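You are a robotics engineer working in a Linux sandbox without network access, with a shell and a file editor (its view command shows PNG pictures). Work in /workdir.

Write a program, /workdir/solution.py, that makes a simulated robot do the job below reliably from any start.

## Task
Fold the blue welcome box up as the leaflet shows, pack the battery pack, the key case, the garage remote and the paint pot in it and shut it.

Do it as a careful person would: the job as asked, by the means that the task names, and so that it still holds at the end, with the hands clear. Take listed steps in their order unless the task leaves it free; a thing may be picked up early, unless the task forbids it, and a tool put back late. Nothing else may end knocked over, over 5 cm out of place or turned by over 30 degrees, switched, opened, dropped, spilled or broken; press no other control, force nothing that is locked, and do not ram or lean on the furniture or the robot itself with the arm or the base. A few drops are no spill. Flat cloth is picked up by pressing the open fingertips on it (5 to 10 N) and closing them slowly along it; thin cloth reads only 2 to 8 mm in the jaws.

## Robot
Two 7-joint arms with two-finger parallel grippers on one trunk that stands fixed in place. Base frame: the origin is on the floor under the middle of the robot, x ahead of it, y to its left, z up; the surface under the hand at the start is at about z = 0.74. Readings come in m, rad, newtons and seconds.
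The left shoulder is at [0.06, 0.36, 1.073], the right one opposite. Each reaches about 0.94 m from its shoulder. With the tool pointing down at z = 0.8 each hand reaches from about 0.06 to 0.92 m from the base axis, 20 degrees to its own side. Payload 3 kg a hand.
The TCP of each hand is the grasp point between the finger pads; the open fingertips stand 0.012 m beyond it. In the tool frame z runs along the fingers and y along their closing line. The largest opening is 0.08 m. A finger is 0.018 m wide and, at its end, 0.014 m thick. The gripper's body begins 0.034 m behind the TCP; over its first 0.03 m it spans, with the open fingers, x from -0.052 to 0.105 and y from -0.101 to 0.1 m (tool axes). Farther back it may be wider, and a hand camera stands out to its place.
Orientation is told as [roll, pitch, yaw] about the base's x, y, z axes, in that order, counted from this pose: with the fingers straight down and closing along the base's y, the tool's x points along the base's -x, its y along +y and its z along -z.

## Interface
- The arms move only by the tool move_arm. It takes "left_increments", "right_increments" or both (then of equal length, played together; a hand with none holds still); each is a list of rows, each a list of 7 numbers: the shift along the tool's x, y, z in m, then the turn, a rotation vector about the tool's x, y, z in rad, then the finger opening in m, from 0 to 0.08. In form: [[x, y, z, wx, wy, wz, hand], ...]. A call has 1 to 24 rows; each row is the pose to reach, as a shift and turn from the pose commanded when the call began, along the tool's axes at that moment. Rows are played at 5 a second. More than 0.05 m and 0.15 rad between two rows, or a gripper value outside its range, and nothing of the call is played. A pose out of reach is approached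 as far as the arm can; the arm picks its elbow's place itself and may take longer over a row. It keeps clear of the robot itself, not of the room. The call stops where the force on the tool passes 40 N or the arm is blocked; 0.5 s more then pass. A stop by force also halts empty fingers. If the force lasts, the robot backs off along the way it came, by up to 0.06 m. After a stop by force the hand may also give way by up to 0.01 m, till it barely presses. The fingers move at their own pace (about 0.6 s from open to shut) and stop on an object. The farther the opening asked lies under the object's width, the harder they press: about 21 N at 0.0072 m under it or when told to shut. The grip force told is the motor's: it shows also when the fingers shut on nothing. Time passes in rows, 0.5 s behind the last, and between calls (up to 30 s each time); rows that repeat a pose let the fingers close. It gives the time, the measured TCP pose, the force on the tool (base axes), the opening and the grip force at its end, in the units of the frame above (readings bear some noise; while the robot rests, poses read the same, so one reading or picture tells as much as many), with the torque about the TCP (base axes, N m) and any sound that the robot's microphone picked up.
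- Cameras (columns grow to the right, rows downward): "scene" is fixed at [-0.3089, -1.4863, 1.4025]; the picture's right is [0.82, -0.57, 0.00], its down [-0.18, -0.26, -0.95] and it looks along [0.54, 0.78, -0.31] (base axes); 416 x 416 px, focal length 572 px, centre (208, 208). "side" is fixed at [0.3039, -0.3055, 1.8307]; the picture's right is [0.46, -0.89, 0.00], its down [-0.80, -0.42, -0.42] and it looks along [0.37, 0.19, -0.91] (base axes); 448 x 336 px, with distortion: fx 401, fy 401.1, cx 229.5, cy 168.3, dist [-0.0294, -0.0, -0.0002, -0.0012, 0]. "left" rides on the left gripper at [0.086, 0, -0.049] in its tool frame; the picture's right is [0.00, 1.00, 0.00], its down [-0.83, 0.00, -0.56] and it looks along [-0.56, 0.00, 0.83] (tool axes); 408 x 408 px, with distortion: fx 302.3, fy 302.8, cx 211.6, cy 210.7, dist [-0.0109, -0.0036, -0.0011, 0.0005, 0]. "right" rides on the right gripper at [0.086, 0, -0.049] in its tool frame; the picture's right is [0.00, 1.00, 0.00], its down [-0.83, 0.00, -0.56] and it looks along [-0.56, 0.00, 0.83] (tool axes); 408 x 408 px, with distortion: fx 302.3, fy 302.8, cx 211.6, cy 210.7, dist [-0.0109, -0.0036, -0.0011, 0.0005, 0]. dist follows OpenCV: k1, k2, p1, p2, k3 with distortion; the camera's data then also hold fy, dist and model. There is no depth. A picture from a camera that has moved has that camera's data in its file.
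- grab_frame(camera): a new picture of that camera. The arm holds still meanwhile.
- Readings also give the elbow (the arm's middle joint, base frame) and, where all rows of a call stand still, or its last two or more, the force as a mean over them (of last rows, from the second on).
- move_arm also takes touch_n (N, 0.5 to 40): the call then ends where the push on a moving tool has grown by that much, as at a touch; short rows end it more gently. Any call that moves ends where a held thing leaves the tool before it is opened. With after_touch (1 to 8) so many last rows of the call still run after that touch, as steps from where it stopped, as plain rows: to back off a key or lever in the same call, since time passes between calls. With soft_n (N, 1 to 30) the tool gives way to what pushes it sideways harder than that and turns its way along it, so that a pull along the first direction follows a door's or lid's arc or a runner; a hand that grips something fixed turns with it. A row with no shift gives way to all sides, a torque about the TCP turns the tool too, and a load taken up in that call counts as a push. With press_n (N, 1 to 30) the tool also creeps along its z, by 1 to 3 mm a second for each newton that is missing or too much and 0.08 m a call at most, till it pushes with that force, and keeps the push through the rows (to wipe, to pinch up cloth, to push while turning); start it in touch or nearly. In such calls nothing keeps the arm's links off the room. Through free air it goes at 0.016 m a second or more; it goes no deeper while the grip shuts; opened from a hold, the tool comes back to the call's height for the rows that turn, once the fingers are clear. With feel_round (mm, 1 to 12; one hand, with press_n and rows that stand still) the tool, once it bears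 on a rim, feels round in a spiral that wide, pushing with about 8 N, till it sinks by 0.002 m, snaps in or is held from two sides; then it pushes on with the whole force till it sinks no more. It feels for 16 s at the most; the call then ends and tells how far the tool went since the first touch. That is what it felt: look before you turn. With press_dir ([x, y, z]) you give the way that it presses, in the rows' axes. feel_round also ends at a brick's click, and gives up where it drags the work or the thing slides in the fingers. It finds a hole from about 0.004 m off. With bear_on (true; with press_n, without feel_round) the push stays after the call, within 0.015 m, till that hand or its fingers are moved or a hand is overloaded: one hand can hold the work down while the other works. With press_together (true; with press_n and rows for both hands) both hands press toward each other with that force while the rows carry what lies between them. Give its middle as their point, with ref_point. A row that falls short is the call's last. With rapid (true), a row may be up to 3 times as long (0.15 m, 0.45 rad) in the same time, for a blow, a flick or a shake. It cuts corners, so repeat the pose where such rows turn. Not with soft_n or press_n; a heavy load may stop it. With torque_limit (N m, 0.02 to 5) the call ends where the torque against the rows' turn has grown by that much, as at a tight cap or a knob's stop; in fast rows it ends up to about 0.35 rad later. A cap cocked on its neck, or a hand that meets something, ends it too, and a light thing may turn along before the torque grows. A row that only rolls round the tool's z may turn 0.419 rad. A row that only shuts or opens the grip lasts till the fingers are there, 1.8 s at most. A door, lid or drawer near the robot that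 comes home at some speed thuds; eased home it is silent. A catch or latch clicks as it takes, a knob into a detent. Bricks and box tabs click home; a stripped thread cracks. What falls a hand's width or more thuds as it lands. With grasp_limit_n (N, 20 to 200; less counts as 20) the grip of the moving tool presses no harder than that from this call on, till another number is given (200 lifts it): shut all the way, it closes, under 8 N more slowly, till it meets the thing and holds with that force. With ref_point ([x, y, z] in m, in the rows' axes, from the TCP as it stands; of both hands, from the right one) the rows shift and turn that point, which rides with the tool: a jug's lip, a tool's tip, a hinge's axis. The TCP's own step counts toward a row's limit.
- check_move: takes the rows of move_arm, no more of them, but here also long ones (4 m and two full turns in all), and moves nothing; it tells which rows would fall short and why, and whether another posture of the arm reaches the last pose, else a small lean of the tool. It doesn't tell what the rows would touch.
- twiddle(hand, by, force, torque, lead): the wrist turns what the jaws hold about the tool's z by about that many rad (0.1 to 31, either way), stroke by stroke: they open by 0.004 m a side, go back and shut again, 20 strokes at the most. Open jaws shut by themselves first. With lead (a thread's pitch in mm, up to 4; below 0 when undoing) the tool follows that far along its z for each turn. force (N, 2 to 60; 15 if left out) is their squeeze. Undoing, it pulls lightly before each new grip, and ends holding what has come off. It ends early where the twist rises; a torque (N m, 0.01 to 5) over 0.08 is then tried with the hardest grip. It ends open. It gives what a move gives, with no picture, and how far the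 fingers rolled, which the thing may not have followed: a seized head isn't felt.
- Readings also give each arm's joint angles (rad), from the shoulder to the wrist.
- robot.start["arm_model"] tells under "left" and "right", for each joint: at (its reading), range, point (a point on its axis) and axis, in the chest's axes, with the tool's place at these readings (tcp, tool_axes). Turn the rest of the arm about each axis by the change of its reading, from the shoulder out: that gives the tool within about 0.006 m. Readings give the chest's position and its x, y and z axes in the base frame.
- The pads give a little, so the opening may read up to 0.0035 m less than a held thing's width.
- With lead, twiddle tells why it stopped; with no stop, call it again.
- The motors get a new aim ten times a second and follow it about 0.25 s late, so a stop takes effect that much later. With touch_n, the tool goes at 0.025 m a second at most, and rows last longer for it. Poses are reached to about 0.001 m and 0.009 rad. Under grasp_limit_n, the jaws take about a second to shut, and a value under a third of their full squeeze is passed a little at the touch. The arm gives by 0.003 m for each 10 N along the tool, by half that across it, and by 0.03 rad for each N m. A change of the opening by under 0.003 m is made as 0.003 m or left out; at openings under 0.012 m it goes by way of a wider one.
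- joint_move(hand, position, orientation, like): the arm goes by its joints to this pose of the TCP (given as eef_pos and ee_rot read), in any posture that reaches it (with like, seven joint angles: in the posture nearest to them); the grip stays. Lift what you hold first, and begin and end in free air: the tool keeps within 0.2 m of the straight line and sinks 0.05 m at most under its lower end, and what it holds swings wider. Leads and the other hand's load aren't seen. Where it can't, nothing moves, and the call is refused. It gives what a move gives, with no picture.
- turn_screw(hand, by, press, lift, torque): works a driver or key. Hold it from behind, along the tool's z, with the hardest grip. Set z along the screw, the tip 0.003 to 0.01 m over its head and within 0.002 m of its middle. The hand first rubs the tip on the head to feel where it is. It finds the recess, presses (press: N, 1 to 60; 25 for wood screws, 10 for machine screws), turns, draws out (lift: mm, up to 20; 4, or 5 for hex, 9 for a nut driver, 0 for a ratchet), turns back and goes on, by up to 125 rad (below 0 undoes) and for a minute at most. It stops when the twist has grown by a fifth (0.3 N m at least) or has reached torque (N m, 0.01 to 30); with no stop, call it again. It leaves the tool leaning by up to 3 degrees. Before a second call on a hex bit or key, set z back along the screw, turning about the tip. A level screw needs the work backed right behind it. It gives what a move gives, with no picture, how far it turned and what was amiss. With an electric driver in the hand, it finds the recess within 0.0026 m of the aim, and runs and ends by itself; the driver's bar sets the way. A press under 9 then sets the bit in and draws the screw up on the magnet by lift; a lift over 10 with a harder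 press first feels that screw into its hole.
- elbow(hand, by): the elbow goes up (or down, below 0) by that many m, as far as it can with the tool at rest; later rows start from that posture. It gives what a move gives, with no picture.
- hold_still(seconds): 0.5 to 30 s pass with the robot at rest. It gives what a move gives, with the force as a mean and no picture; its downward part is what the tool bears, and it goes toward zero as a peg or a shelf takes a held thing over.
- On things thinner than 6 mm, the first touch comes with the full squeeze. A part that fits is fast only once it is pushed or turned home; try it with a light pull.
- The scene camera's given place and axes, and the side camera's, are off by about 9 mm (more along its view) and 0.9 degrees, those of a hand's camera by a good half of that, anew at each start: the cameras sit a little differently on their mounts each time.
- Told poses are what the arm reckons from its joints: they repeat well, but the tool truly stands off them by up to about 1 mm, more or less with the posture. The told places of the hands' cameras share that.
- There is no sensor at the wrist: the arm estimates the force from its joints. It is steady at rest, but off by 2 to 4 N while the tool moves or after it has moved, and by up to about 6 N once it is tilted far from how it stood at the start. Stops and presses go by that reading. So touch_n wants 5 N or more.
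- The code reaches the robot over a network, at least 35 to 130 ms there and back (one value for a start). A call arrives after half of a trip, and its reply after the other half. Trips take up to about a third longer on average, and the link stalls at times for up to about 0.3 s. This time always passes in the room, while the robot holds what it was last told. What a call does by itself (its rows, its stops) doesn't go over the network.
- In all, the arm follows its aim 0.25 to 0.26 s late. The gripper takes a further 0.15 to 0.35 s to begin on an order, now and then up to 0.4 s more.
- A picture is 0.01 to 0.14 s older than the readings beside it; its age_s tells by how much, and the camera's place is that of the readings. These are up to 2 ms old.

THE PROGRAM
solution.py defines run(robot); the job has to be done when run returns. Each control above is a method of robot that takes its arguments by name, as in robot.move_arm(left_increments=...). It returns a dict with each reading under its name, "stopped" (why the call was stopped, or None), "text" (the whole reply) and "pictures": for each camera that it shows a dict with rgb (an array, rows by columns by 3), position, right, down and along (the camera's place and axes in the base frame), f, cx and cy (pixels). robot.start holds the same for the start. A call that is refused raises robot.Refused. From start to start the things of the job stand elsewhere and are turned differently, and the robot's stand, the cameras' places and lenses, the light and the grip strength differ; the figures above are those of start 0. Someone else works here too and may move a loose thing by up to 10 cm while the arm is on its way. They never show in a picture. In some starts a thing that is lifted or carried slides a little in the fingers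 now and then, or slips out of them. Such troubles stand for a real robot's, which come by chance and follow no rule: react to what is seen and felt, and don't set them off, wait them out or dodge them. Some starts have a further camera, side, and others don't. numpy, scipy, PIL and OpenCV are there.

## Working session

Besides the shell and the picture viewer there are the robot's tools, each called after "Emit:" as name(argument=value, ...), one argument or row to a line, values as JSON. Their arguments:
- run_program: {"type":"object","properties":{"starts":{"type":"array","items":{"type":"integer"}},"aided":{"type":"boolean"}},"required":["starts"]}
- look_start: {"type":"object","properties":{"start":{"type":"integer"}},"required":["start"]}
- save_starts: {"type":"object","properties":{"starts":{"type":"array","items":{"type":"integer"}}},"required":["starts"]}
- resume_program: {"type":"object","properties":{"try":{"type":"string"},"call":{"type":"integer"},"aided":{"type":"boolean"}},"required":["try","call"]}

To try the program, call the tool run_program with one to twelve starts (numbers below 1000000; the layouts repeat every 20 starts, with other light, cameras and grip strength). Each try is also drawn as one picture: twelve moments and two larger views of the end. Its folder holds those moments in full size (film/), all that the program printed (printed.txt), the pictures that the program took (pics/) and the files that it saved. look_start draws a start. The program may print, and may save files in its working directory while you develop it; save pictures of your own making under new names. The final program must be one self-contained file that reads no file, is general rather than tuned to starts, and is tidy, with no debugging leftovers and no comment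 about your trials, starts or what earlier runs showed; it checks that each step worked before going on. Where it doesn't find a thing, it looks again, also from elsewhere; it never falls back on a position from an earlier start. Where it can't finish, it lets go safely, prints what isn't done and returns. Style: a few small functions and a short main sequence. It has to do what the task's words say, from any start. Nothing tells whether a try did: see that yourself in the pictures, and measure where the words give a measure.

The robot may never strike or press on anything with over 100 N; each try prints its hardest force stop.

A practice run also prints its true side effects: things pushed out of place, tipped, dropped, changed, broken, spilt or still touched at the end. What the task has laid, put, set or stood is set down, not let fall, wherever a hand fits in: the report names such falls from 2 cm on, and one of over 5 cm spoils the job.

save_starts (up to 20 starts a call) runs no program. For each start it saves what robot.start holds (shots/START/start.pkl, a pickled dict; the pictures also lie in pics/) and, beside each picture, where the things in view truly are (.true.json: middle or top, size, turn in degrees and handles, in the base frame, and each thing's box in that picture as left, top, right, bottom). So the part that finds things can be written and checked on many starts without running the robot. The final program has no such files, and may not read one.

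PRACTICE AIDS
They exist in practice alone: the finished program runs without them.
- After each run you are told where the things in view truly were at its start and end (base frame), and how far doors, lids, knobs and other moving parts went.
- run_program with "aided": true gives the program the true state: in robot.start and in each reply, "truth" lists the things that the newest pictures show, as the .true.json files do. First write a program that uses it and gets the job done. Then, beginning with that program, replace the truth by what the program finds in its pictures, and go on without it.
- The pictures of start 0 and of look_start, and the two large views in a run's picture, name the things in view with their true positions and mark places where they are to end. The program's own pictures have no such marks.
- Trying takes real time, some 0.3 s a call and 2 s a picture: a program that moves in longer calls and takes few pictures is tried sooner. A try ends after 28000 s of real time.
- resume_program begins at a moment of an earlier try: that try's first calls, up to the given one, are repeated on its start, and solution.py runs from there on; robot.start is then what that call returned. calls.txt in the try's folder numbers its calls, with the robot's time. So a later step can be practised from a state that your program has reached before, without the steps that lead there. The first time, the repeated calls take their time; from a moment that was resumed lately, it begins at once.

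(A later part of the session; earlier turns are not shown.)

```bash
cd /workdir && cat src/c_vision.py; cat dev/wrap.py; cat dev/s.sh dev/l.sh
```

```text
# ---------------------------------------------------------------- seeing

CELL = 2.0  # of maps of the table
MAP_ORIGIN = vec(0, -900)
MAP = MAP_ORIGIN + CELL * np.stack(np.meshgrid(np.arange(550), np.arange(900)), axis=-1)
WOOD = -0.35, 0.17, 150  # how cool, red and bright the table usually looks
THINGS = {  # length, width, height
    "battery pack": (60, 53, 17),
    "key case": (70, 45, 18),
    "garage remote": (66, 34, 16),
    "paint pot": (42, 42, 20),
}


def at_height(points, z):
    return np.insert(np.asarray(points, float), 2, z, axis=-1)


def grown(mask, size):
    return cv2.dilate(mask.astype(np.uint8), np.ones((size, size))) > 0


def distance_to(mask):
    return np.clip(cv2.distanceTransform((~mask).astype(np.uint8), cv2.DIST_L2, 0) - 0.5, 0, 999)


def lookup(image, pixels):
    return map_coordinates(image, np.moveaxis(pixels, -1, 0)[::-1], order=1, mode="nearest")


def on_map(chart, points):
    return lookup(np.float32(chart), (points[..., :2] - MAP_ORIGIN) / CELL)


def drawn(shapes, size=MAP.shape[:2], origin=MAP_ORIGIN):
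    """A map of the convex hulls of the given sets of points."""
    image = np.zeros(size, np.uint8)
    for points in shapes:
        cv2.fillConvexPoly(image, cv2.convexHull(np.int32((points[:, :2] - origin) / CELL * 16)), 1, shift=4)
    return image > 0


class View:
    """A picture of a hand's camera, with its pixels sorted into card, table and the rest."""

    def __init__(self, picture, mount):
        self.picture, self.mount = picture, mount
        red, green, blue = cv2.split(cv2.GaussianBlur(np.float32(picture["rgb"]), (0, 0), 0.7) + 6)
        cool, redness = np.log(blue / np.sqrt(red * green)), np.log(red / green)
        woody = (cool > -0.6) & (cool < -0.2) & (green > 60)
        tone, tint, light = np.median([cool[woody], redness[woody], green[woody]], axis=1) if woody.any() else WOOD
        self.shade, self.redness = np.log(green / light), redness - tint
        hue = cool - tone - 0.3 * np.minimum(self.shade, 0)  # wood looks warmer in shadow
        self.yellow = hue + 2 * np.maximum(self.redness, -0.1) < ramp(self.shade, (-0.15, -0.5), (0.1, -0.17))
        self.white = (hue > 0.27) & (self.shade > 0)
        self.wood = (hue < ramp(green, (225, 0.15), (260, 0.25)) - 0.1 * np.minimum(self.shade, 0)) & ~self.yellow
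        self.card = (blue > red) & grown((cool > tone + 0.75) & (redness < -0.3), 5)
        self.table = ~self.card & (self.wood | grown(self.wood, 5) & grown(self.card, 7))
        self.off_edge = distance_to(self.card) - distance_to(~self.card)

    def camera(self):
        axes = np.array([self.picture[key] for key in ("right", "down", "along")]).T
        place = 1000 * np.array(self.picture["position"]) - TABLE * Z + axes @ self.mount[:3]
        return place, axes @ rot(self.mount[3:], 1)

    def project(self, points):
        (place, axes), data = self.camera(), self.picture
        x, y, z = np.moveaxis((points - place) @ axes, -1, 0)
        x, y = np.clip([x, y] / np.maximum(z, 1), -1, 1)
        k1, k2, p1, p2, k3 = data.get("dist", np.zeros(5))
        r2 = x * x + y * y
        scale = 1 + r2 * (k1 + r2 * (k2 + r2 * k3)) + 2 * p1 * y + 2 * p2 * x
        return np.stack([data["cx"] + data["f"] * (x * scale + p2 * r2),
                         data["cy"] + data.get("fy", data["f"]) * (y * scale + p1 * r2)], axis=-1)

    def mapped(self, image, z=0, grid=MAP):
        """The image as it would look from straight above if all in it lay at height z."""
        return cv2.remap(np.float32(image), np.float32(self.project(at_height(grid, z))), None, cv2.INTER_LINEAR)

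    def votes(self):
        return self.mapped(1.0 * self.card - self.table)

    def shadows(self, box, points=CORNERS):
        """The places on the table that the points of each panel hide."""
        eye = self.camera()[0]
        return [(eye + (p - eye) * eye[2] / np.maximum(eye[2] - p[:, 2:], 10))[:, :2] for p in box.folded(points, eye)]

    def edges(self, box):
        return self.project(np.vstack(box.folded(EDGES, self.camera()[0])))

    def outline(self, box):
        """Which edge points should show against the table, and by how many pixels they miss."""
        pixels, flat = self.edges(box), np.vstack(self.shadows(box, EDGES))
        known = np.pad((self.card | self.table)[2:-2, 2:-2], 2)
        shown = lookup(distance_to(~known), pixels) > 2
        for shadow in self.shadows(box):
            shown &= (at_height(flat, 1) @ ConvexHull(shadow, qhull_options="QJ").equations.T).max(axis=1) > -0.1
        beside = grown(~grown(drawn(self.shadows(box)), 3), 7)
        shown &= on_map(beside, flat) > 0
        return np.flatnonzero(shown), np.abs(lookup(self.off_edge, pixels[shown]))


def search_box(box, views):
    """Finds the box roughly, anywhere on the table."""
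    votes = np.pad(np.clip(sum(view.votes() for view in views), -1, 1)[::2, ::2], 100)
    matches = []
    for yaw in range(0, 360, 3):
        shape = drawn(box.moved(vec(0, 0, yaw)).folded(), (402, 402), vec(-400, -400))[::2, ::2]
        template = np.float32(2.0 * shape - grown(shape, 15))
        _, score, _, cell = cv2.minMaxLoc(cv2.matchTemplate(votes, template, cv2.TM_CCORR))
        matches.append((score, *(MAP_ORIGIN + 2 * CELL * np.array(cell)), yaw))
    _, x, y, yaw = max(matches)
    box.place = vec(x, y, (yaw + 90) % 180 - 90)
    box.lid_side *= -1 if 90 <= yaw < 270 else 1


def search_angle(box, views, name, choices):
    """Sets a crease to the choice that suits the pictures best, or else what was expected of it."""
    expected, votes, scores = box.angles[name], [view.votes() for view in views], []
    for box.angles[name] in choices:
        agreement = sum(vote[drawn(view.shadows(box))].sum() for view, vote in zip(views, votes))
        scores.append(agreement - 0.5 * abs(box.angles[name] - expected))
    box.angles[name] = float(choices[np.argmax(scores)])


def fit_box(box, views, creases=(), mounts=()):
    """Fits the box's place, the named creases and the given camera mounts to the card's outline."""
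    prior = np.r_[box.place, [box.angles[name] for name in creases], np.zeros(6 * len(mounts))]
    spread = np.r_[50, 50, 20, [3] * len(creases), [5, 5, 5, 0.4, 0.4, 0.4] * len(mounts)]
    values = np.concatenate([prior[:3 + len(creases)], *mounts])

    def misses(values, chosen):
        box.place = values[:3].copy()
        box.angles.update(zip(creases, values[3:]))
        for mount, new in zip(mounts, values[3 + len(creases):].reshape(-1, 6)):
            mount[:] = new
        off = [lookup(view.off_edge, view.edges(box)[some]) for view, some in zip(views, chosen)]
        return np.concatenate([*off, (values - prior) / spread])

    for gate in (25, 12, 5, 2.5, 2):
        chosen = [some[miss < gate] for some, miss in (view.outline(box) for view in views)]
        values = least_squares(misses, values, loss="soft_l1", f_scale=gate / 3, max_nfev=12, args=[chosen]).x
        misses(values, chosen)
    return [view.outline(box)[1] < 1.5 for view in views]


def blobs(image):
    """The patches of a thing's size in a map of 1 mm cells, each with the rectangle round it."""
    solid = np.uint8(grown(~grown(~grown(image > 0.5, 5), 11), 7))
    for contour in cv2.findContours(solid, cv2.RETR_LIST, cv2.CHAIN_APPROX_SIMPLE)[0]:
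        area, (middle, sides, turn) = -cv2.contourArea(contour, oriented=True), cv2.minAreaRect(contour)
        if max(900, 0.68 * np.prod(sides)) < area < 6000:
            yield cv2.fillPoly(np.zeros_like(solid), [contour], 1) > 0, middle, np.array(sides), turn


def name_of(yellow, white, redness, length):
    if yellow.mean() > 0.4:
        return "battery pack"
    if white.mean() > 0.1 and np.percentile(redness, 98) > 0.1:
        return "garage remote"
    return "paint pot" if white.mean() > 0.2 and length < 56 else "key case"


def sightings(view):
    """Things stand out from table and card as a whole; where they touch something, by their own colour."""
    eye, rest = view.camera()[0], ~view.wood & ~view.card
    grid = eye[:2] + np.stack(np.meshgrid(*2 * [np.arange(-550, 550)]), axis=-1)
    layers = view.redness, rest, view.yellow, rest & view.white, rest & (view.shade < -0.6), np.ones_like(rest)
    redness, rest, yellow, white, dark, shown = np.moveaxis(view.mapped(np.dstack(layers), 11, grid), -1, 0)
    for image, doubt in ((rest, 0), (yellow, 0), (white, 6), (dark, 6)):
        for blob, middle, sides, turn in blobs(image + 1 - shown):
            slant = (grid[0, 0] + middle - eye[:2]) / eye[2]
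            sides = sides - 15 * np.abs(slant @ rot(Z, turn)[:2, :2])
            name = name_of(yellow[blob], white[blob], redness[blob], sides.max())
            misfit = np.abs(np.sort(sides)[::-1] - THINGS[name][:2]).max()
            if misfit < 12 and rest[grown(blob, 15) & ~blob].mean() < 0.35:
                yield doubt + misfit + 10 * np.linalg.norm(slant), name, grid[0, 0] + middle, turn + 90 * sides.argmax()


def find_things(views):
    """name: (middle, direction of the long side), from the surest sighting of each thing."""
    things = {}
    for _, name, middle, turn in sorted((seen for view in views for seen in sightings(view)), key=lambda seen: seen[0]):
        if all(np.linalg.norm(middle - other) > 25 for other, _ in things.values()):
            things.setdefault(name, (middle, turn))
    return things


def largest(mask):
    labels = cv2.connectedComponents(np.uint8(mask))[1]
    return mask & (labels == np.bincount(labels[mask], minlength=1).argmax())


def map_table(box, views):
    """Two maps: how far a place is inside the table's edge, and how far from the leaflet and the walls."""
    wood, blank = sum(view.mapped(view.table) for view in views) > 0.5, grown(drawn(box.folded()), 9)
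    patch = wood & largest(grown(~grown(~wood, 9), 9) | blank)
    if patch.sum() < 10000:
        raise Failure("the table is not to be seen")
    top = drawn([MAP[patch]])
    leaflet = np.maximum.accumulate(largest(~grown(~top, 15) & ~grown(wood | blank, 5)), axis=1)
    free = np.maximum.accumulate(grown(top, 25)[:, ::-1], axis=1)[:, ::-1] & ~grown(leaflet, 5)
    return [CELL * (distance_to(~mask) - distance_to(mask)) for mask in (top, free)]


# ======== dev wrapper
import pickle, base64, zlib, sys, traceback
np.set_printoptions(suppress=True, precision=1, linewidth=200)
ONCE = False
LOG = open('log.txt', 'w'); SEEN = {}; CALLS = [0]; JOB = []; TRUTH = {}
def log(*a): print(*a, file=LOG, flush=True)
def fm(v, k=1): return ','.join('%.*f' % (k, x) for x in v)
FLAT = {'back wall': [(0, 120.8), (0, 96.5)], 'front wall': [(0, -120.9), (0, -96.5)], 'inner wall': [(0, -175), (0, -151.4)], 'lid': [(0, 236.3), (0, 144.6)], 'lid flap': [(0, 347.2), (0, 327.5)], 'wall top': [(0, -148.3), (0, -144.5)]}
for n_, sg_ in (('left', -1), ('right', 1)):
    FLAT.update({n_ + ' back ear': [(sg_ * 115.5, 120.1), (sg_ * 116.3, 93.1)], n_ + ' front ear': [(sg_ * 115.6, -122.4), (sg_ * 116.3, -93.2)], n_ + ' lid wing': [(sg_ * 106, 239.4), (sg_ * 87, 236.4)], n_ + ' side': [(sg_ * 115.6, 0), (sg_ * 91.5, 0)]})
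PARENT = {'inner wall': 'wall top', 'wall top': 'front wall', 'lid': 'back wall', 'lid flap': 'lid', 'left lid wing': 'lid', 'right lid wing': 'lid', 'left back ear': 'left side', 'left front ear': 'left side', 'right back ear': 'right side', 'right front ear': 'right side'}
def true_pose(P):
    A, Bq = [], []
    def flat(n): return n is None or (n in P and abs(P[n]['now']) < 2 and flat(PARENT.get(n)))
    for n, t in P.items():
        if n in FLAT and flat(PARENT.get(n)):
            A.append(FLAT[n][1]); Bq.append(t['pivot'][:2])
            if flat(n): A.append(FLAT[n][0]); Bq.append(t['centre'][:2])
    if len(A) < 3: return None
    A = np.array(A) @ [1, 1j]; Bq = np.array(Bq) @ [1000, 1000j]
    w = np.sum((Bq - Bq.mean()) * np.conj(A - A.mean())); w /= abs(w); o = Bq.mean() - w * A.mean()
    return np.array([o.real, o.imag, (np.degrees(np.angle(w)) + 90) % 180 - 90])
def short(n): return ''.join(w[0] for w in n.split())
def changes(rep):
    P = {t['name'].replace('blue welcome box ', ''): t for t in rep.get('truth', [])}; TRUTH.update(P); out = []
    for n, t in sorted(P.items()):
        if 'now' in t and abs(t['now'] - SEEN.get(n, 0)) > 0.9:
            SEEN[n] = t['now']; out.append('%s=%.0f' % (short(n), t['now']))
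    p = true_pose(P)
    if p is not None and (np.abs(p - SEEN.get('p', 0)) > (.8, .8, .25)).any(): SEEN['p'] = p; out.append('@' + fm(p))
    return out
class Spy:
    def __init__(s, robot): s.r = robot; s.start = robot.start; s.Refused = robot.Refused
    def __getattr__(s, name):
        def call(**kw):
            CALLS[0] += 1; rep = getattr(s.r, name)(**kw)
            if name != 'grab_frame': TRUTH.clear()
            s.notes = getattr(s, '__dict__').get('notes', []) + changes(rep)
            if name != 'grab_frame': s.notes += [l[:150] for l in rep['text'].split('\n') if l and not l.startswith(('clock', 'left_', 'right_', 'chest', 'right joints', 'left joints', 'stops so'))]
            return rep
        return call
def stats(): return '| before: gap %d#%d wall %d#%d j6 ' % (*SEEN.pop('gap', (0, 0)), *SEEN.pop('wall', (0, 0))) + fm([SEEN.pop('j6' + h, 0) for h in SIDE], 2)
def balls(m, q):
    R, o, P, A = np.eye(3), np.zeros(3), [], []
    for at, p, a, v in zip(m['at'], m['point'], m['axis'], q):
        P.append(R @ (1000 * np.array(p)) + o); A.append(R @ a); T = rot(A[-1], np.degrees(v - at)); R = T @ R; o = P[-1] + T @ (o - P[-1])
    W, s, f = P[5], -A[5], A[4]
    L = [(W - 12 * s, W + 88 * s, 44), (W + 90 * s, W + 200 * f + 50 * s, 32), (W + 230 * f, W + 340 * f, 57), (P[3] - 50 * A[3], P[3] + 50 * A[3], 60), (P[6] + 10 * A[6], P[6] + 145 * A[6], 45)]
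    return np.vstack([np.c_[np.linspace(a, b, 8), [r] * 8] for a, b, r in L])
_move = Arms.move
def move_(self, paths, step=40, **kw):
    try: _move(self, paths, step, **kw)
    finally:
        if paths and JOB:
            j = JOB[0]; b = j.box; names = [f.name for f in traceback.extract_stack()[:-1] if f.name not in ('move', 'inspect_', 'close_view')]
            notes = self.robot.__dict__.pop('notes', [])
            if notes or names[-1] not in ('lift', 'hover', 'reach'):
                log('  #%d' % CALLS[0], names[-1], *['%s[%s d%s F%s g%.0f]' % (h[0].upper(), fm(b.from_base(self.aim[h][0]), 0), fm(self.give(h) @ b.axes()), fm(self.reply[h + '_force'] @ b.axes(), 0), self.gap(h)) for h in paths], *notes)
            A, B = (balls(self.robot.start['arm_model'][h], self.reply[h + '_joint angles']) for h in SIDE)
            SEEN['gap'] = min(SEEN.get('gap', (999, 0)), (int((np.linalg.norm(A[:, None, :3] - B[:, :3], axis=2) - A[:, 3:] - B[:, 3]).min()), CALLS[0]))
            SEEN['wall'] = max(SEEN.get('wall', (0, 0)), (int((A[:, 1] + A[:, 3]).max()), CALLS[0]))
            for h in SIDE:
                SEEN['j6' + h] = min(SEEN.get('j6' + h, 9), self.reply[h + '_joint angles'][5])
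Arms.move = move_
_fit = Job.fit
def fit_(self, views):
    before = dict(self.box.angles); ok = _fit(self, views); p = true_pose(TRUTH); hits = [v.outline(self.box)[1] < 1.5 for v in views]
    def tn(n):
        m = {'near': 'left', 'far': 'right'} if self.box.lid_side > 0 else {'near': 'right', 'far': 'left'}
        return ' '.join({**m, 'wing': 'lid wing', 'flap': 'lid flap'}.get(w, w) for w in n.split())
    log(' FIT #%d' % CALLS[0], ok, fm(self.box.place), '' if p is None else 'err ' + fm(self.box.place - p), *['%d/%d' % (h.sum(), len(h)) for h in hits],
        *['%s=%.0f%s' % (short(tn(n)), a, '(%.0f)' % TRUTH[tn(n)]['now'] if tn(n) in TRUTH else '') for n, a in self.box.angles.items() if a != 0])
    ims = []
    for v in views:
        im = v.picture['rgb'][..., ::-1].copy(); some, miss = v.outline(self.box)
        for q, e in zip(v.edges(self.box)[some], miss): im[int(round(q[1])), int(round(q[0]))] = (0, 255, 0) if e < 1.5 else (0, 0, 255)
        ims.append(im)
    cv2.imwrite('fit%03d.jpg' % CALLS[0], np.hstack(ims), [cv2.IMWRITE_JPEG_QUALITY, 93])
    return ok
Job.fit = fit_
_ready = bare_share
def bare_share(job, name, hand):
    share = _ready(job, name, hand); m, t = job.things[name][0], TRUTH.get(name)
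    log(' SEE #%d' % CALLS[0], name, '%.2f' % share, t and 'err ' + fm([*(m[:2] - 1000 * np.array(t['centre'][:2])), (job.things[name][1] - t['yaw'] + 45) % 90 - 45]))
    return share
_init = Job.__init__
def init_(self, robot):
    _init(self, robot); JOB.append(self)
    if RESUME:
        S = pickle.loads(zlib.decompress(base64.b64decode(RESUME))); CALLS[0] = S['calls']; SEEN['skip'] = S['title']
        self.box.__dict__.update(S['box']); self.arms.aim = S['aim']; self.arms.readings = S['readings']; self.__dict__.update(S['job'])
        for h in S['job'].get('floor', ()): self.offsets[h][2] = self.floor[h]
        self.__dict__.pop('floor', 0)
        self.support, self.room = [CELL * (distance_to(~m) - distance_to(m)) for m in S['maps']]
Job.__init__ = init_
_attempt = attempt
def attempt(job, title, *a):
    if SEEN.get('skip', title) != title: return True
    SEEN.pop('skip', None)
    log('== #%d t%.0f' % (CALLS[0], job.arms.reply['clock']), title, 'off', *[fm(o) for o in job.offsets.values()], stats())
    if job.room is not None:
        S = dict(calls=CALLS[0], title=title, box=job.box.__dict__, aim=job.arms.aim, readings=job.arms.readings, maps=[job.support > 0, job.room > 0], job={k: v for k, v in job.__dict__.items() if k not in ('robot', 'arms', 'box', 'support', 'room')})
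        open('state%03d.txt' % CALLS[0], 'w').write(base64.b64encode(zlib.compress(pickle.dumps(S))).decode())
    if STOP and title.startswith(STOP): return False
    if ONCE and not title.startswith(('find', 'make', 'pack')):
        try: a[0](job); return True
        except Failure: let_go(job); return False
    return _attempt(job, title, *a)
_finit = Failure.__init__
def finit_(self, *a): _finit(self, *a); log('!! #%d' % CALLS[0], *a, *[fm(JOB[0].arms.reply[h + '_joint angles'], 2) for h in SIDE])
Failure.__init__ = finit_
_run = run
def run(robot):
    _run(Spy(robot)); log('== END #%d t%.0f' % (CALLS[0], JOB[0].arms.reply['clock']), stats())
#!/bin/bash
# s.sh RUN : failures + compact step list
for d in /workdir/runs/$1_start*; do echo "--- $(basename $d) $(grep FIT $d/log.txt | sed -n '1p;$p' | awk '{printf "%s ", $4}')"
grep "^==\|^!!" $d/log.txt | awk '/^!!/&&++n<=6{print "  [" t "]", substr($0,4,110)} /^==/{t=$0; sub(/ off .*/,"",t); sub(/^== /,"",t); sub(/ t[0-9]+/,"",t); sub(/ \|.*/,"",t); split($0,a,"before: "); split(a[2],b," "); split(b[2],g,"#"); split(b[4],w,"#"); split(b[6],j,","); if(g[2]>0){ if(mg==""||g[1]+0<mg){mg=g[1]+0;mgi=g[2]}; if(w[1]+0>mw){mw=w[1]+0;mwi=w[2]}; if(jl==""||j[1]+0<jl)jl=j[1]+0; if(jr==""||j[2]+0<jr)jr=j[2]+0}} END{print "  " t, "gap",mg "#" mgi,"wall",mw "#" mwi,"j6",jl,jr}'
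grep -c leant $d/log.txt | grep -v "^0" | sed 's/^/  LEANT x/'; tail -1 $d/printed.txt | cut -c1-50 | sed 's/^/  /'; done
#!/bin/bash
# l.sh RUN START FROM TO
grep -v "^!!" /workdir/runs/$1_start$2/log.txt | awk -v a=$3 -v b=$4 '{n=$1; if(n=="FIT"||n=="=="||n=="SEE")n=$2; sub(/#/,"",n); if(n+0>=a&&n+0<=b)print}' | sed 's/ hand out of reach, approached as far as the arm can://g; s/(the readings.*//; s/; the commanded.*//; s/the force on the tool passed its limit//; s/ [lr][fb]e=\(8[6-9]\|9[0-3]\)\(([0-9]*)\)\?//g' | cut -c1-170
```

Emit:
run_program(
  starts=[30,27,29,26,24,25],
  aided=true,
)

```text
start 30: the program ran to its end; ended at 748 s after 477 calls; force stops 0; side effects: none; picture: runs/056_start30/film.png
truly, at the start (base frame, m): blue welcome box middle [0.449, 0.132, 0.741], turned 176.0 degrees; battery pack middle [0.546, 0.408, 0.748], turned -93.0 degrees; blue welcome box inside top [0.449, 0.13, 0.743], turned 176.0 degrees; key case middle [0.395, -0.321, 0.749], turned 96.0 degrees; garage remote middle [0.576, -0.31, 0.748], turned 22.0 degrees; paint pot middle [0.604, 0.49, 0.75], turned 6.0 degrees; blue welcome box left lid wing middle [0.539, -0.114, 0.741], turned to 0.0 degrees (shut 90.0, open 0.0); blue welcome box lid middle [0.433, -0.104, 0.741], turned to 0.0 degrees (shut 90.0, open 0.0); blue welcome box lid flap middle [0.426, -0.215, 0.741], turned to 0.0 degrees (shut 90.0, open 0.0); blue welcome box left back ear middle [0.556, 0.004, 0.741], turned to 0.0 degrees (shut 90.0, open 0.0); blue welcome box inner wall middle [0.461, 0.306, 0.741], turned to 0.0 degrees (shut 90.0, open 0.0); blue welcome box back wall middle [0.441, 0.011, 0.741], turned to -0.0 degrees (shut 90.0, open 0.0); blue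 welcome box wall top middle [0.459, 0.279, 0.741], turned to -0.0 degrees (shut 90.0, open 0.0); blue welcome box front wall middle [0.457, 0.252, 0.741], turned to -0.0 degrees (shut 90.0, open 0.0); blue welcome box right lid wing middle [0.327, -0.1, 0.741], turned to 0.0 degrees (shut 90.0, open 0.0); blue welcome box left front ear middle [0.573, 0.246, 0.741], turned to -0.0 degrees (shut 90.0, open 0.0)
truly, at the end (base frame, m): blue welcome box middle [0.432, 0.003, 0.741], turned -176.0 degrees; battery pack middle [0.397, -0.043, 0.751], turned -87.0 degrees; blue welcome box inside top [0.432, 0.001, 0.743], turned -176.0 degrees; key case middle [0.468, 0.04, 0.752], turned 94.0 degrees; blue welcome box wall top middle [0.426, 0.097, 0.79], turned to 86.3 degrees (shut 90.0, open 0.0); blue welcome box front wall middle [0.426, 0.1, 0.766], turned to 89.4 degrees (shut 90.0, open 0.0); blue welcome box inner wall middle [0.426, 0.093, 0.766], turned to 92.9 degrees (shut 90.0, open 0.0); blue welcome box lid flap middle [0.426, 0.088, 0.767], turned to 86.4 degrees (shut 90.0, open 0.0); blue welcome box left front ear middle [0.488, 0.1, 0.766], turned to 89.6 degrees (shut 90.0, open 0.0); blue welcome box right front ear middle [0.363, 0.093, 0.766], turned to 89.6 degrees (shut 90.0, open 0.0); blue welcome box lid middle [0.432, -0.004, 0.788], turned to 93.3 degrees (shut 90.0, open 0.0); blue welcome box left lid wing middle [0.518, 0.004, 0.769], turned to 91.1 degrees (shut 90.0, open 0.0); blue welcome box right lid wing middle [0.345, -0.006, 0.769], turned to 90.2 degrees (shut 90.0, open 0.0); blue welcome box left side middle [0.523, 0.009, 0.766], turned to 89.3 degrees (shut 90.0, open 0.0); blue welcome box right side middle [0.34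, -0.003, 0.766], turned to 89.3 degrees (shut 90.0, open 0.0); blue welcome box back wall middle [0.438, -0.094, 0.766], turned to 87.4 degrees (shut 90.0, open 0.0)
truly, parts that move: blue welcome box left lid wing turns from 90 (shut) to 0 (open) degrees: 0 at the start, 0 to 172 on the way, 91.1 at the end; blue welcome box lid turns from 90 (shut) to 0 (open) degrees: 0 at the start, -2.3 to 93.3 on the way, 93.3 at the end; blue welcome box lid flap turns from 90 (shut) to 0 (open) degrees: 0 at the start, 0 to 111.5 on the way, 86.4 at the end; blue welcome box left back ear turns from 90 (shut) to 0 (open) degrees: 0 at the start, 0 to 168.5 on the way, 89.6 at the end; blue welcome box inner wall turns from 90 (shut) to 0 (open) degrees: 0 at the start, 0 to 109 on the way, 92.9 at the end; blue welcome box back wall turns from 90 (shut) to 0 (open) degrees: -0 at the start, -0.3 to 90.5 on the way, 87.4 at the end; blue welcome box wall top turns from 90 (shut) to 0 (open) degrees: -0 at the start, -0 to 94.3 on the way, 86.3 at the end; blue welcome box front wall turns from 90 (shut) to 0 (open) degrees: -0 at the start, -0.2 to 90.4 on the way, 89.4 at the end
Could not pack the key case: the key case is no longer where it was.
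The box is folded, packed and shut.

start 27: the program ran to its end; ended at 736 s after 462 calls; force stops 0; side effects: none; picture: runs/056_start27/film.png
truly, at the start (base frame, m): blue welcome box middle [0.459, -0.01, 0.741], turned 19.0 degrees; battery pack middle [0.46, 0.401, 0.748], turned -21.0 degrees; blue welcome box inside top [0.458, -0.009, 0.743], turned 19.0 degrees; key case middle [0.446, -0.398, 0.749], turned -136.0 degrees; garage remote middle [0.717, -0.285, 0.748], turned -100.0 degrees; paint pot middle [0.631, 0.151, 0.75], turned 167.0 degrees; leaflet middle [0.792, 0.065, 0.873], turned -96.0 degrees; blue welcome box inner wall middle [0.517, -0.175, 0.741], turned to 0.0 degrees (shut 90.0, open 0.0); blue welcome box wall top middle [0.508, -0.15, 0.741], turned to -0.0 degrees (shut 90.0, open 0.0); blue welcome box front wall middle [0.499, -0.124, 0.741], turned to -0.0 degrees (shut 90.0, open 0.0); blue welcome box left front ear middle [0.39, -0.164, 0.741], turned to -0.0 degrees (shut 90.0, open 0.0); blue welcome box right back ear middle [0.528, 0.141, 0.741], turned to 0.0 degrees (shut 90.0, open 0.0); blue welcome box right front ear middle [0.609, -0.088, 0.741], turned to -0.0 degrees (shut 90.0, open 0.0); blue welcome box right side middle [0.568, 0.028, 0.741], turned to 0.0 degrees (shut 90.0, open 0.0); blue welcome box right lid wing middle [0.48, 0.251, 0.741], turned to 0.0 degrees (shut 90.0, open 0.0); blue welcome box left side middle [0.35, -0.049, 0.741], turned to 0.0 degrees (shut 90.0, open 0.0)
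truly, at the end (base frame, m): blue welcome box middle [0.461, -0.004, 0.741], turned -3.0 degrees; battery pack middle [0.424, 0.041, 0.751], turned -92.0 degrees; blue welcome box inside top [0.461, -0.003, 0.743], turned -3.0 degrees; paint pot middle [0.418, -0.036, 0.753], turned 104.0 degrees; blue welcome box wall top middle [0.456, -0.098, 0.79], turned to 86.6 degrees (shut 90.0, open 0.0); blue welcome box front wall middle [0.456, -0.101, 0.766], turned to 89.4 degrees (shut 90.0, open 0.0); blue welcome box inner wall middle [0.456, -0.094, 0.766], turned to 92.5 degrees (shut 90.0, open 0.0); blue welcome box lid flap middle [0.457, -0.09, 0.768], turned to 86.4 degrees (shut 90.0, open 0.0); blue welcome box left front ear middle [0.394, -0.095, 0.766], turned to 89.6 degrees (shut 90.0, open 0.0); blue welcome box right front ear middle [0.519, -0.101, 0.766], turned to 89.6 degrees (shut 90.0, open 0.0); blue welcome box lid middle [0.461, 0.003, 0.788], turned to 93.3 degrees (shut 90.0, open 0.0); blue welcome box left lid wing middle [0.374, 0.004, 0.77], turned to 90.8 degrees (shut 90.0, open 0.0); blue welcome box right lid wing middle [0.547, -0.005, 0.77], turned to 91.2 degrees (shut 90.0, open 0.0); blue welcome box left side middle [0.369, 0.0, 0.766], turned to 89.3 degrees (shut 90.0, open 0.0); blue welcome box right side middle [0.552, -0.009, 0.766], turned to 89.3 degrees (shut 90.0, open 0.0); blue welcome box back wall middle [0.466, 0.093, 0.766], turned to 87.4 degrees (shut 90.0, open 0.0)
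truly, parts that move: blue welcome box inner wall turns from 90 (shut) to 0 (open) degrees: 0 at the start, 0 to 110.2 on the way, 92.5 at the end; blue welcome box wall top turns from 90 (shut) to 0 (open) degrees: -0 at the start, -0 to 96.5 on the way, 86.6 at the end; blue welcome box front wall turns from 90 (shut) to 0 (open) degrees: -0 at the start, -0.1 to 90.6 on the way, 89.4 at the end; blue welcome box left front ear turns from 90 (shut) to 0 (open) degrees: -0 at the start, -0 to 169 on the way, 89.6 at the end; blue welcome box right back ear turns from 90 (shut) to 0 (open) degrees: 0 at the start, 0 to 168.7 on the way, 89.6 at the end; blue welcome box right front ear turns from 90 (shut) to 0 (open) degrees: -0 at the start, -0 to 169.3 on the way, 89.6 at the end; blue welcome box right side turns from 90 (shut) to 0 (open) degrees: 0 at the start, 0 to 91.9 on the way, 89.3 at the end; blue welcome box right lid wing turns from 90 (shut) to 0 (open) degrees: 0 at the start, 0 to 172 on the way, 91.2 at the end
The box is folded, packed and shut.

start 29: the program ran to its end; ended at 679 s after 434 calls; force stops 0; side effects: none; picture: runs/056_start29/film.png
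truly, at the start (base frame, m): blue welcome box middle [0.466, 0.065, 0.741], turned -25.0 degrees; battery pack middle [0.426, 0.471, 0.748], turned -173.0 degrees; blue welcome box inside top [0.466, 0.067, 0.743], turned -25.0 degrees; key case middle [0.642, -0.305, 0.749], turned 54.0 degrees; garage remote middle [0.715, -0.151, 0.748], turned 21.0 degrees; paint pot middle [0.521, 0.499, 0.75], turned -73.0 degrees; blue welcome box left lid wing middle [0.469, 0.327, 0.741], turned to 0.0 degrees (shut 90.0, open 0.0); blue welcome box lid middle [0.564, 0.28, 0.741], turned to 0.0 degrees (shut 90.0, open 0.0); blue welcome box lid flap middle [0.61, 0.381, 0.741], turned to 0.0 degrees (shut 90.0, open 0.0); blue welcome box right front ear middle [0.52, -0.094, 0.741], turned to -0.0 degrees (shut 90.0, open 0.0); blue welcome box front wall middle [0.415, -0.045, 0.741], turned to -0.0 degrees (shut 90.0, open 0.0); blue welcome box wall top middle [0.404, -0.07, 0.741], turned to -0.0 degrees (shut 90.0, open 0.0); blue welcome box inner wall middle [0.393, -0.094, 0.741], turned to 0.0 degrees (shut 90.0, open 0.0); blue welcome box right side middle [0.571, 0.017, 0.741], turned to 0.0 degrees (shut 90.0, open 0.0); blue welcome box left back ear middle [0.41, 0.222, 0.741], turned to 0.0 degrees (shut 90.0, open 0.0); blue welcome box back wall middle [0.516, 0.175, 0.741], turned to -0.0 degrees (shut 90.0, open 0.0)
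truly, at the end (base frame, m): blue welcome box middle [0.452, 0.052, 0.741], turned -5.0 degrees; battery pack middle [0.419, 0.099, 0.751], turned -95.0 degrees; blue welcome box inside top [0.452, 0.054, 0.743], turned -5.0 degrees; key case middle [0.484, 0.017, 0.752], turned 83.0 degrees; garage remote middle [0.715, -0.151, 0.748], turned 21.0 degrees; paint pot middle [0.521, 0.499, 0.75], turned -73.0 degrees; blue welcome box wall top middle [0.443, -0.041, 0.79], turned to 85.2 degrees (shut 90.0, open 0.0); blue welcome box right front ear middle [0.506, -0.046, 0.766], turned to 89.9 degrees (shut 90.0, open 0.0); blue welcome box inner wall middle [0.443, -0.037, 0.766], turned to 93.9 degrees (shut 90.0, open 0.0); blue welcome box right side middle [0.543, 0.044, 0.766], turned to 88.8 degrees (shut 90.0, open 0.0); blue welcome box front wall middle [0.443, -0.044, 0.766], turned to 89.4 degrees (shut 90.0, open 0.0); blue welcome box left front ear middle [0.381, -0.035, 0.766], turned to 89.7 degrees (shut 90.0, open 0.0); blue welcome box right back ear middle [0.525, 0.14, 0.766], turned to 89.1 degrees (shut 90.0, open 0.0); blue welcome box left side middle [0.36, 0.061, 0.766], turned to 88.9 degrees (shut 90.0, open 0.0); blue welcome box left back ear middle [0.396, 0.152, 0.766], turned to 89.0 degrees (shut 90.0, open 0.0); blue welcome box back wall middle [0.463, 0.173, 0.742], turned to 0.0 degrees (shut 90.0, open 0.0)
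truly, parts that move: blue welcome box left lid wing turns from 90 (shut) to 0 (open) degrees: 0 at the start, 0 to 172 on the way, 91.6 at the end; blue welcome box lid turns from 90 (shut) to 0 (open) degrees: 0 at the start, -0.3 to 1.5 on the way, -0 at the end; blue welcome box lid flap turns from 90 (shut) to 0 (open) degrees: 0 at the start, 0 to 110.1 on the way, 57.5 at the end; blue welcome box right front ear turns from 90 (shut) to 0 (open) degrees: -0 at the start, -0 to 169.1 on the way, 89.9 at the end; blue welcome box front wall turns from 90 (shut) to 0 (open) degrees: -0 at the start, -0.1 to 90.5 on the way, 89.4 at the end; blue welcome box wall top turns from 90 (shut) to 0 (open) degrees: -0 at the start, -0 to 90.2 on the way, 85.2 at the end; blue welcome box inner wall turns from 90 (shut) to 0 (open) degrees: 0 at the start, 0 to 110.7 on the way, 93.9 at the end; blue welcome box right side turns from 90 (shut) to 0 (open) degrees: 0 at the start, 0 to 91.9 on the way, 88.8 at the end
Could not pack the key case: the key case has not come down in its place.
Could not pack the key case: the fingers missed the key case.
Could not pack the key case: the fingers missed the key case.
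Could not pack the key case: the key case has not come down in its place.
Not done: pack the key case, pack the garage remote, pack the paint pot, crease the back wall, shut the lid

start 26: the program ran to its end; ended at 153 s after 100 calls; force stops 0; side effects: none; picture: runs/056_start26/film.png
truly, at the start (base frame, m): blue welcome box middle [0.458, -0.094, 0.741], turned 27.0 degrees; battery pack middle [0.428, 0.443, 0.748], turned -8.0 degrees; blue welcome box inside top [0.457, -0.092, 0.743], turned 27.0 degrees; key case middle [0.488, -0.431, 0.749], turned 6.0 degrees; garage remote middle [0.609, -0.318, 0.748], turned -60.0 degrees; paint pot middle [0.328, 0.512, 0.75], turned 177.0 degrees; blue welcome box right lid wing middle [0.443, 0.168, 0.741], turned to 0.0 degrees (shut 90.0, open 0.0); leaflet middle [0.745, 0.077, 0.873], turned -81.0 degrees; blue welcome box right back ear middle [0.506, 0.066, 0.741], turned to 0.0 degrees (shut 90.0, open 0.0); blue welcome box lid middle [0.351, 0.117, 0.741], turned to 0.0 degrees (shut 90.0, open 0.0); blue welcome box right front ear middle [0.616, -0.151, 0.741], turned to -0.0 degrees (shut 90.0, open 0.0); blue welcome box inner wall middle [0.537, -0.25, 0.741], turned to 0.0 degrees (shut 90.0, open 0.0); blue welcome box back wall middle [0.403, 0.014, 0.741], turned to -0.0 degrees (shut 90.0, open 0.0); blue welcome box wall top middle [0.525, -0.226, 0.741], turned to -0.0 degrees (shut 90.0, open 0.0); blue welcome box front wall middle [0.513, -0.202, 0.741], turned to -0.0 degrees (shut 90.0, open 0.0); blue welcome box right side middle [0.561, -0.041, 0.741], turned to 0.0 degrees (shut 90.0, open 0.0)
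truly, at the end (base frame, m): blue welcome box middle [0.43, -0.021, 0.742], turned 6.0 degrees; battery pack middle [0.428, 0.443, 0.748], turned -8.0 degrees; blue welcome box inside top [0.43, -0.02, 0.743], turned 6.0 degrees; key case middle [0.488, -0.431, 0.749], turned 6.0 degrees; garage remote middle [0.609, -0.318, 0.748], turned -60.0 degrees; paint pot middle [0.328, 0.512, 0.75], turned 177.0 degrees; blue welcome box inner wall middle [0.449, -0.195, 0.742], turned to 0.0 degrees (shut 90.0, open 0.0); blue welcome box lid flap middle [0.391, 0.324, 0.741], turned to -0.0 degrees (shut 90.0, open 0.0); blue welcome box wall top middle [0.446, -0.169, 0.742], turned to 0.7 degrees (shut 90.0, open 0.0); blue welcome box front wall middle [0.443, -0.142, 0.742], turned to -0.1 degrees (shut 90.0, open 0.0); blue welcome box lid middle [0.404, 0.213, 0.741], turned to 0.0 degrees (shut 90.0, open 0.0); blue welcome box left front ear middle [0.325, -0.127, 0.771], turned to 89.8 degrees (shut 90.0, open 0.0); blue welcome box right front ear middle [0.555, -0.102, 0.771], turned to 89.2 degrees (shut 90.0, open 0.0); blue welcome box right lid wing middle [0.508, 0.228, 0.742], turned to 0.2 degrees (shut 90.0, open 0.0); blue welcome box left lid wing middle [0.298, 0.205, 0.742], turned to 0.3 degrees (shut 90.0, open 0.0); blue welcome box back wall middle [0.416, 0.099, 0.742], turned to -0.0 degrees (shut 90.0, open 0.0)
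truly, parts that move: blue welcome box right lid wing turns from 90 (shut) to 0 (open) degrees: 0 at the start, 0 to 0.2 on the way, 0.2 at the end; blue welcome box right back ear turns from 90 (shut) to 0 (open) degrees: 0 at the start, 0 to 0.1 on the way, 0.1 at the end; blue welcome box lid turns from 90 (shut) to 0 (open) degrees: 0 at the start, 0 to 0.2 on the way, 0 at the end; blue welcome box right front ear turns from 90 (shut) to 0 (open) degrees: -0 at the start, -0 to 168.4 on the way, 89.2 at the end; blue welcome box inner wall turns from 90 (shut) to 0 (open) degrees: 0 at the start, 0 to 0 on the way, 0 at the end; blue welcome box back wall turns from 90 (shut) to 0 (open) degrees: -0 at the start, -0.2 to -0 on the way, -0 at the end; blue welcome box wall top turns from 90 (shut) to 0 (open) degrees: -0 at the start, -0 to 0.7 on the way, 0.7 at the end; blue welcome box front wall turns from 90 (shut) to 0 (open) degrees: -0 at the start, -0.1 to 0.1 on the way, -0.1 at the end
Could not fold the near back ear: stopped in row 7 (left hand): the arm was blocked (forearm on something outside).
Could not fold the near back ear: stopped in row 2 (left hand): the arm was blocked (forearm on something outside).
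Could not fold the near back ear: stopped in row 13 (left hand): the arm was blocked.
Could not fold the near back ear: stopped in row 2 (left hand): the arm was blocked.
Not done: fold the near back ear, fold the far back ear, fold the walls, crease the wings, slide the box aside, fold the flap, fold the near wing, fold the far wing, slide the box back, pack the battery pack, pack the key case, pack the garage remote, pack the paint pot, crease the back wall, shut the lid

start 24: the program ran to its end; ended at 714 s after 468 calls; force stops 0; side effects: none; picture: runs/056_start24/film.png
truly, at the start (base frame, m): blue welcome box middle [0.543, -0.105, 0.741], turned 16.0 degrees; battery pack middle [0.418, 0.344, 0.748], turned 117.0 degrees; blue welcome box inside top [0.543, -0.104, 0.743], turned 16.0 degrees; key case middle [0.524, -0.435, 0.749], turned -105.0 degrees; garage remote middle [0.713, -0.35, 0.748], turned 53.0 degrees; paint pot middle [0.546, 0.356, 0.75], turned 115.0 degrees; blue welcome box inner wall middle [0.591, -0.274, 0.741], turned to 0.0 degrees (shut 90.0, open 0.0); blue welcome box wall top middle [0.584, -0.248, 0.741], turned to -0.0 degrees (shut 90.0, open 0.0); blue welcome box front wall middle [0.576, -0.222, 0.741], turned to -0.0 degrees (shut 90.0, open 0.0); blue welcome box left front ear middle [0.466, -0.255, 0.741], turned to -0.0 degrees (shut 90.0, open 0.0); blue welcome box right lid wing middle [0.579, 0.154, 0.741], turned to 0.0 degrees (shut 90.0, open 0.0); blue welcome box right back ear middle [0.621, 0.042, 0.741], turned to 0.0 degrees (shut 90.0, open 0.0); blue welcome box lid middle [0.478, 0.122, 0.741], turned to 0.0 degrees (shut 90.0, open 0.0); blue welcome box back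 wall middle [0.51, 0.011, 0.741], turned to -0.0 degrees (shut 90.0, open 0.0); blue welcome box right front ear middle [0.688, -0.191, 0.741], turned to -0.0 degrees (shut 90.0, open 0.0); blue welcome box lid flap middle [0.447, 0.228, 0.741], turned to 0.0 degrees (shut 90.0, open 0.0)
truly, at the end (base frame, m): blue welcome box middle [0.521, -0.004, 0.741], turned 1.0 degrees; battery pack middle [0.483, 0.039, 0.751], turned 91.0 degrees; blue welcome box inside top [0.521, -0.002, 0.743], turned 1.0 degrees; key case middle [0.563, -0.039, 0.752], turned -90.0 degrees; garage remote middle [0.558, 0.042, 0.751], turned -1.0 degrees; paint pot middle [0.48, -0.037, 0.753], turned 115.0 degrees; blue welcome box wall top middle [0.522, -0.097, 0.79], turned to 86.9 degrees (shut 90.0, open 0.0); blue welcome box front wall middle [0.522, -0.101, 0.766], turned to 89.4 degrees (shut 90.0, open 0.0); blue welcome box inner wall middle [0.522, -0.093, 0.766], turned to 92.3 degrees (shut 90.0, open 0.0); blue welcome box lid flap middle [0.522, -0.089, 0.767], turned to 86.3 degrees (shut 90.0, open 0.0); blue welcome box left front ear middle [0.459, -0.098, 0.766], turned to 89.6 degrees (shut 90.0, open 0.0); blue welcome box right front ear middle [0.584, -0.096, 0.766], turned to 89.6 degrees (shut 90.0, open 0.0); blue welcome box lid middle [0.521, 0.003, 0.788], turned to 93.3 degrees (shut 90.0, open 0.0); blue welcome box left lid wing middle [0.434, -0.001, 0.769], turned to 90.3 degrees (shut 90.0, open 0.0); blue welcome box right lid wing middle [0.608, 0.001, 0.769], turned to 90.5 degrees (shut 90.0, open 0.0); blue welcome box left side middle [0.429, -0.005, 0.766], turned to 89.3 degrees (shut 90.0, open 0.0)
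truly, parts that move: blue welcome box inner wall turns from 90 (shut) to 0 (open) degrees: 0 at the start, -1.6 to 110.4 on the way, 92.3 at the end; blue welcome box wall top turns from 90 (shut) to 0 (open) degrees: -0 at the start, -0 to 93.1 on the way, 86.9 at the end; blue welcome box front wall turns from 90 (shut) to 0 (open) degrees: -0 at the start, -0.1 to 90.7 on the way, 89.4 at the end; blue welcome box left front ear turns from 90 (shut) to 0 (open) degrees: -0 at the start, -0 to 169.5 on the way, 89.6 at the end; blue welcome box right lid wing turns from 90 (shut) to 0 (open) degrees: 0 at the start, 0 to 172 on the way, 90.5 at the end; blue welcome box right back ear turns from 90 (shut) to 0 (open) degrees: 0 at the start, 0 to 168.8 on the way, 89.6 at the end; blue welcome box lid turns from 90 (shut) to 0 (open) degrees: 0 at the start, -0.2 to 93.3 on the way, 93.3 at the end; blue welcome box back wall turns from 90 (shut) to 0 (open) degrees: -0 at the start, -0.2 to 90.5 on the way, 87.4 at the end
The box is folded, packed and shut.

start 25: the program ran to its end; ended at 769 s after 510 calls; force stops 0; side effects: hb remote was dropped, not set down; garage remote was let fall 6 cm into its place; picture: runs/056_start25/film.png
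truly, at the start (base frame, m): blue welcome box middle [0.638, -0.042, 0.741], turned 10.0 degrees; battery pack middle [0.665, 0.384, 0.748], turned 23.0 degrees; blue welcome box inside top [0.637, -0.04, 0.743], turned 10.0 degrees; key case middle [0.592, -0.341, 0.749], turned 4.0 degrees; garage remote middle [0.588, -0.478, 0.748], turned -136.0 degrees; paint pot middle [0.553, 0.383, 0.75], turned -10.0 degrees; blue welcome box lid middle [0.597, 0.191, 0.741], turned to 0.0 degrees (shut 90.0, open 0.0); blue welcome box left lid wing middle [0.492, 0.176, 0.741], turned to 0.0 degrees (shut 90.0, open 0.0); blue welcome box back wall middle [0.617, 0.077, 0.741], turned to -0.0 degrees (shut 90.0, open 0.0); blue welcome box lid flap middle [0.578, 0.3, 0.741], turned to 0.0 degrees (shut 90.0, open 0.0); blue welcome box left back ear middle [0.503, 0.057, 0.741], turned to 0.0 degrees (shut 90.0, open 0.0); blue welcome box right lid wing middle [0.701, 0.212, 0.741], turned to 0.0 degrees (shut 90.0, open 0.0); blue welcome box left front ear middle [0.545, -0.182, 0.741], turned to -0.0 degrees (shut 90.0, open 0.0); blue welcome box right back ear middle [0.731, 0.096, 0.741], turned to 0.0 degrees (shut 90.0, open 0.0); blue welcome box wall top middle [0.663, -0.188, 0.741], turned to -0.0 degrees (shut 90.0, open 0.0); blue welcome box inner wall middle [0.667, -0.214, 0.741], turned to 0.0 degrees (shut 90.0, open 0.0)
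truly, at the end (base frame, m): blue welcome box middle [0.53, -0.001, 0.741], turned 1.0 degrees; battery pack middle [0.492, 0.043, 0.751], turned 92.0 degrees; blue welcome box inside top [0.53, 0.001, 0.743], turned 1.0 degrees; key case middle [0.572, -0.037, 0.752], turned 90.0 degrees; garage remote middle [0.554, -0.298, 0.757], turned -90.0 degrees; paint pot middle [0.55, 0.462, 0.75], turned -10.0 degrees; blue welcome box left back ear middle [0.464, 0.092, 0.766], turned to 89.2 degrees (shut 90.0, open 0.0); blue welcome box left side middle [0.438, -0.002, 0.766], turned to 88.9 degrees (shut 90.0, open 0.0)
truly, parts that move: blue welcome box lid turns from 90 (shut) to 0 (open) degrees: 0 at the start, -0.3 to 2.3 on the way, -0 at the end; blue welcome box left lid wing turns from 90 (shut) to 0 (open) degrees: 0 at the start, 0 to 170.9 on the way, 90 at the end; blue welcome box back wall turns from 90 (shut) to 0 (open) degrees: -0 at the start, -0.3 to 0.6 on the way, 0 at the end; blue welcome box lid flap turns from 90 (shut) to 0 (open) degrees: 0 at the start, 0 to 113.3 on the way, 58.6 at the end; blue welcome box left back ear turns from 90 (shut) to 0 (open) degrees: 0 at the start, 0 to 168.9 on the way, 89.2 at the end; blue welcome box right lid wing turns from 90 (shut) to 0 (open) degrees: 0 at the start, 0 to 172 on the way, 90.9 at the end; blue welcome box left front ear turns from 90 (shut) to 0 (open) degrees: -0 at the start, -0 to 168.4 on the way, 89.8 at the end; blue welcome box right back ear turns from 90 (shut) to 0 (open) degrees: 0 at the start, 0 to 168.5 on the way, 88 at the end
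Could not pack the garage remote: the garage remote has not come down in its place.
Could not pack the garage remote: not found: garage remote.
Could not pack the garage remote: not found: garage remote.
Could not pack the garage remote: not found: garage remote.
Not done: pack the garage remote, pack the paint pot, crease the back wall, shut the lid
```

```bash
cd /workdir && dev/s.sh 056; grep -n "pack the garage" runs/056_start25/log.txt | head; grep -n "pack the key" runs/056_start29/log.txt | head -3
```

```text
--- 056_start24 542.8,-105.8,16.1 520.5,-4.3,0.6 
  END #468 gap 49#237 wall 580#447 j6 -0.02 0.09
  The box is folded, packed and shut.
--- 056_start25 637.7,-41.4,9.9 530.3,0.2,0.8 
  [#16 make room] #44 stopped in row 24 (right hand): the force on the tool changed by as much as was asked 0.29,-0.27,-0.17,2.7
  [#374 pack the battery pack] #387 stopped in row 22 (left hand): the force on the tool changed by as much as was asked 0.53,0.55,0.08,2.24,
  [#406 pack the garage remote] #419 the garage remote has not come down in its place 0.20,-0.27,-0.07,2.71,-0.03,0.70,-1.43 0.69,0.78,-0.02,1
  [#406 pack the garage remote] #450 not found: garage remote -0.01,-0.56,0.54,2.20,0.35,1.61,0.41 -0.21,-0.77,0.15,2.40,0.08,1.67,-0.11
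  [#406 pack the garage remote] #480 not found: garage remote -0.09,-0.59,0.59,2.19,0.38,1.62,0.38 -0.24,-0.78,0.16,2.41,0.09,1.67,-0.13
  [#406 pack the garage remote] #510 not found: garage remote -0.17,-0.62,0.65,2.19,0.42,1.65,0.35 -0.19,-0.77,0.13,2.41,0.08,1.67,-0.11
  END #510 gap 45#252 wall 544#18 j6 0 0.12
  Not done: pack the garage remote, pack the paint p
--- 056_start26 457.6,-93.2,27.0 430.3,-20.3,6.4 
  [#72 fold the near back ear] #91 stopped in row 7 (left hand): the arm was blocked (forearm on something outside) -1.95,0.73,1.97,2.87,-0.9
  [#72 fold the near back ear] #92 stopped in row 2 (left hand): the arm was blocked (forearm on something outside) -1.98,0.70,2.02,2.87,-0.8
  [#72 fold the near back ear] #99 stopped in row 13 (left hand): the arm was blocked -1.97,0.76,2.07,2.79,-0.82,0.99,-0.53 -0.07,-0.20,0.46,
  [#72 fold the near back ear] #100 stopped in row 2 (left hand): the arm was blocked -2.02,0.73,2.12,2.80,-0.77,0.97,-0.54 -0.07,-0.21,0.47,
  END #100 gap 128#34 wall 661#99 j6 0.08 0.02
  LEANT x4
  Not done: fold the near back ear, fold the far bac
--- 056_start27 458.6,-10.0,19.5 460.8,-4.7,-2.9 
  END #462 gap 53#167 wall 583#442 j6 -0.11 -0.1
  The box is folded, packed and shut.
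--- 056_start29 465.8,65.6,-24.6 448.3,54.6,-6.3 
  [#342 pack the key case] #355 stopped in row 20 (right hand): the force on the tool changed by as much as was asked -0.07,-0.28,0.21,2.
  [#342 pack the key case] #355 the key case has not come down in its place -0.07,-0.28,0.21,2.72,0.09,0.70,-1.51 0.57,0.58,0.15,2.15,-0.
  [#342 pack the key case] #356 stopped in row 3 (right hand): the force on the tool changed by as much as was asked -0.07,-0.28,0.21,2.7
  [#342 pack the key case] #378 stopped in row 5 (left hand): the force on the tool changed by as much as was asked 0.66,0.53,0.03,2.22,-
  [#342 pack the key case] #379 the fingers missed the key case 0.66,0.53,0.03,2.22,-0.05,0.39,-0.97 -0.05,-0.28,0.19,2.71,0.08,0.70,-1.5
  [#342 pack the key case] #405 stopped in row 5 (left hand): the force on the tool changed by as much as was asked 0.62,0.53,0.06,2.21,-
  END #434 gap 47#202 wall 575#337 j6 -0.13 -0.02
  Not done: pack the key case, pack the garage remot
--- 056_start30 448.3,131.6,-3.8 431.2,2.4,3.6 
  [#371 pack the key case] #379 the key case is no longer where it was 0.20,-0.27,-0.08,2.71,-0.03,0.70,-1.41 0.08,0.46,0.01,2.31,-0.00,0
  END #477 gap 14#441 wall 641#463 j6 -0.18 -0.14
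  The box is folded, packed and shut.
208:== #406 t637 pack the garage remote off 0.0,0.3,0.0 -0.1,0.4,0.1 | before: gap 247#391 wall 476#405 j6 0.58,0.40
162:== #342 t538 pack the key case off -0.2,0.0,0.1 -0.2,-1.5,0.0 | before: gap 278#327 wall 575#337 j6 0.09,0.55
```

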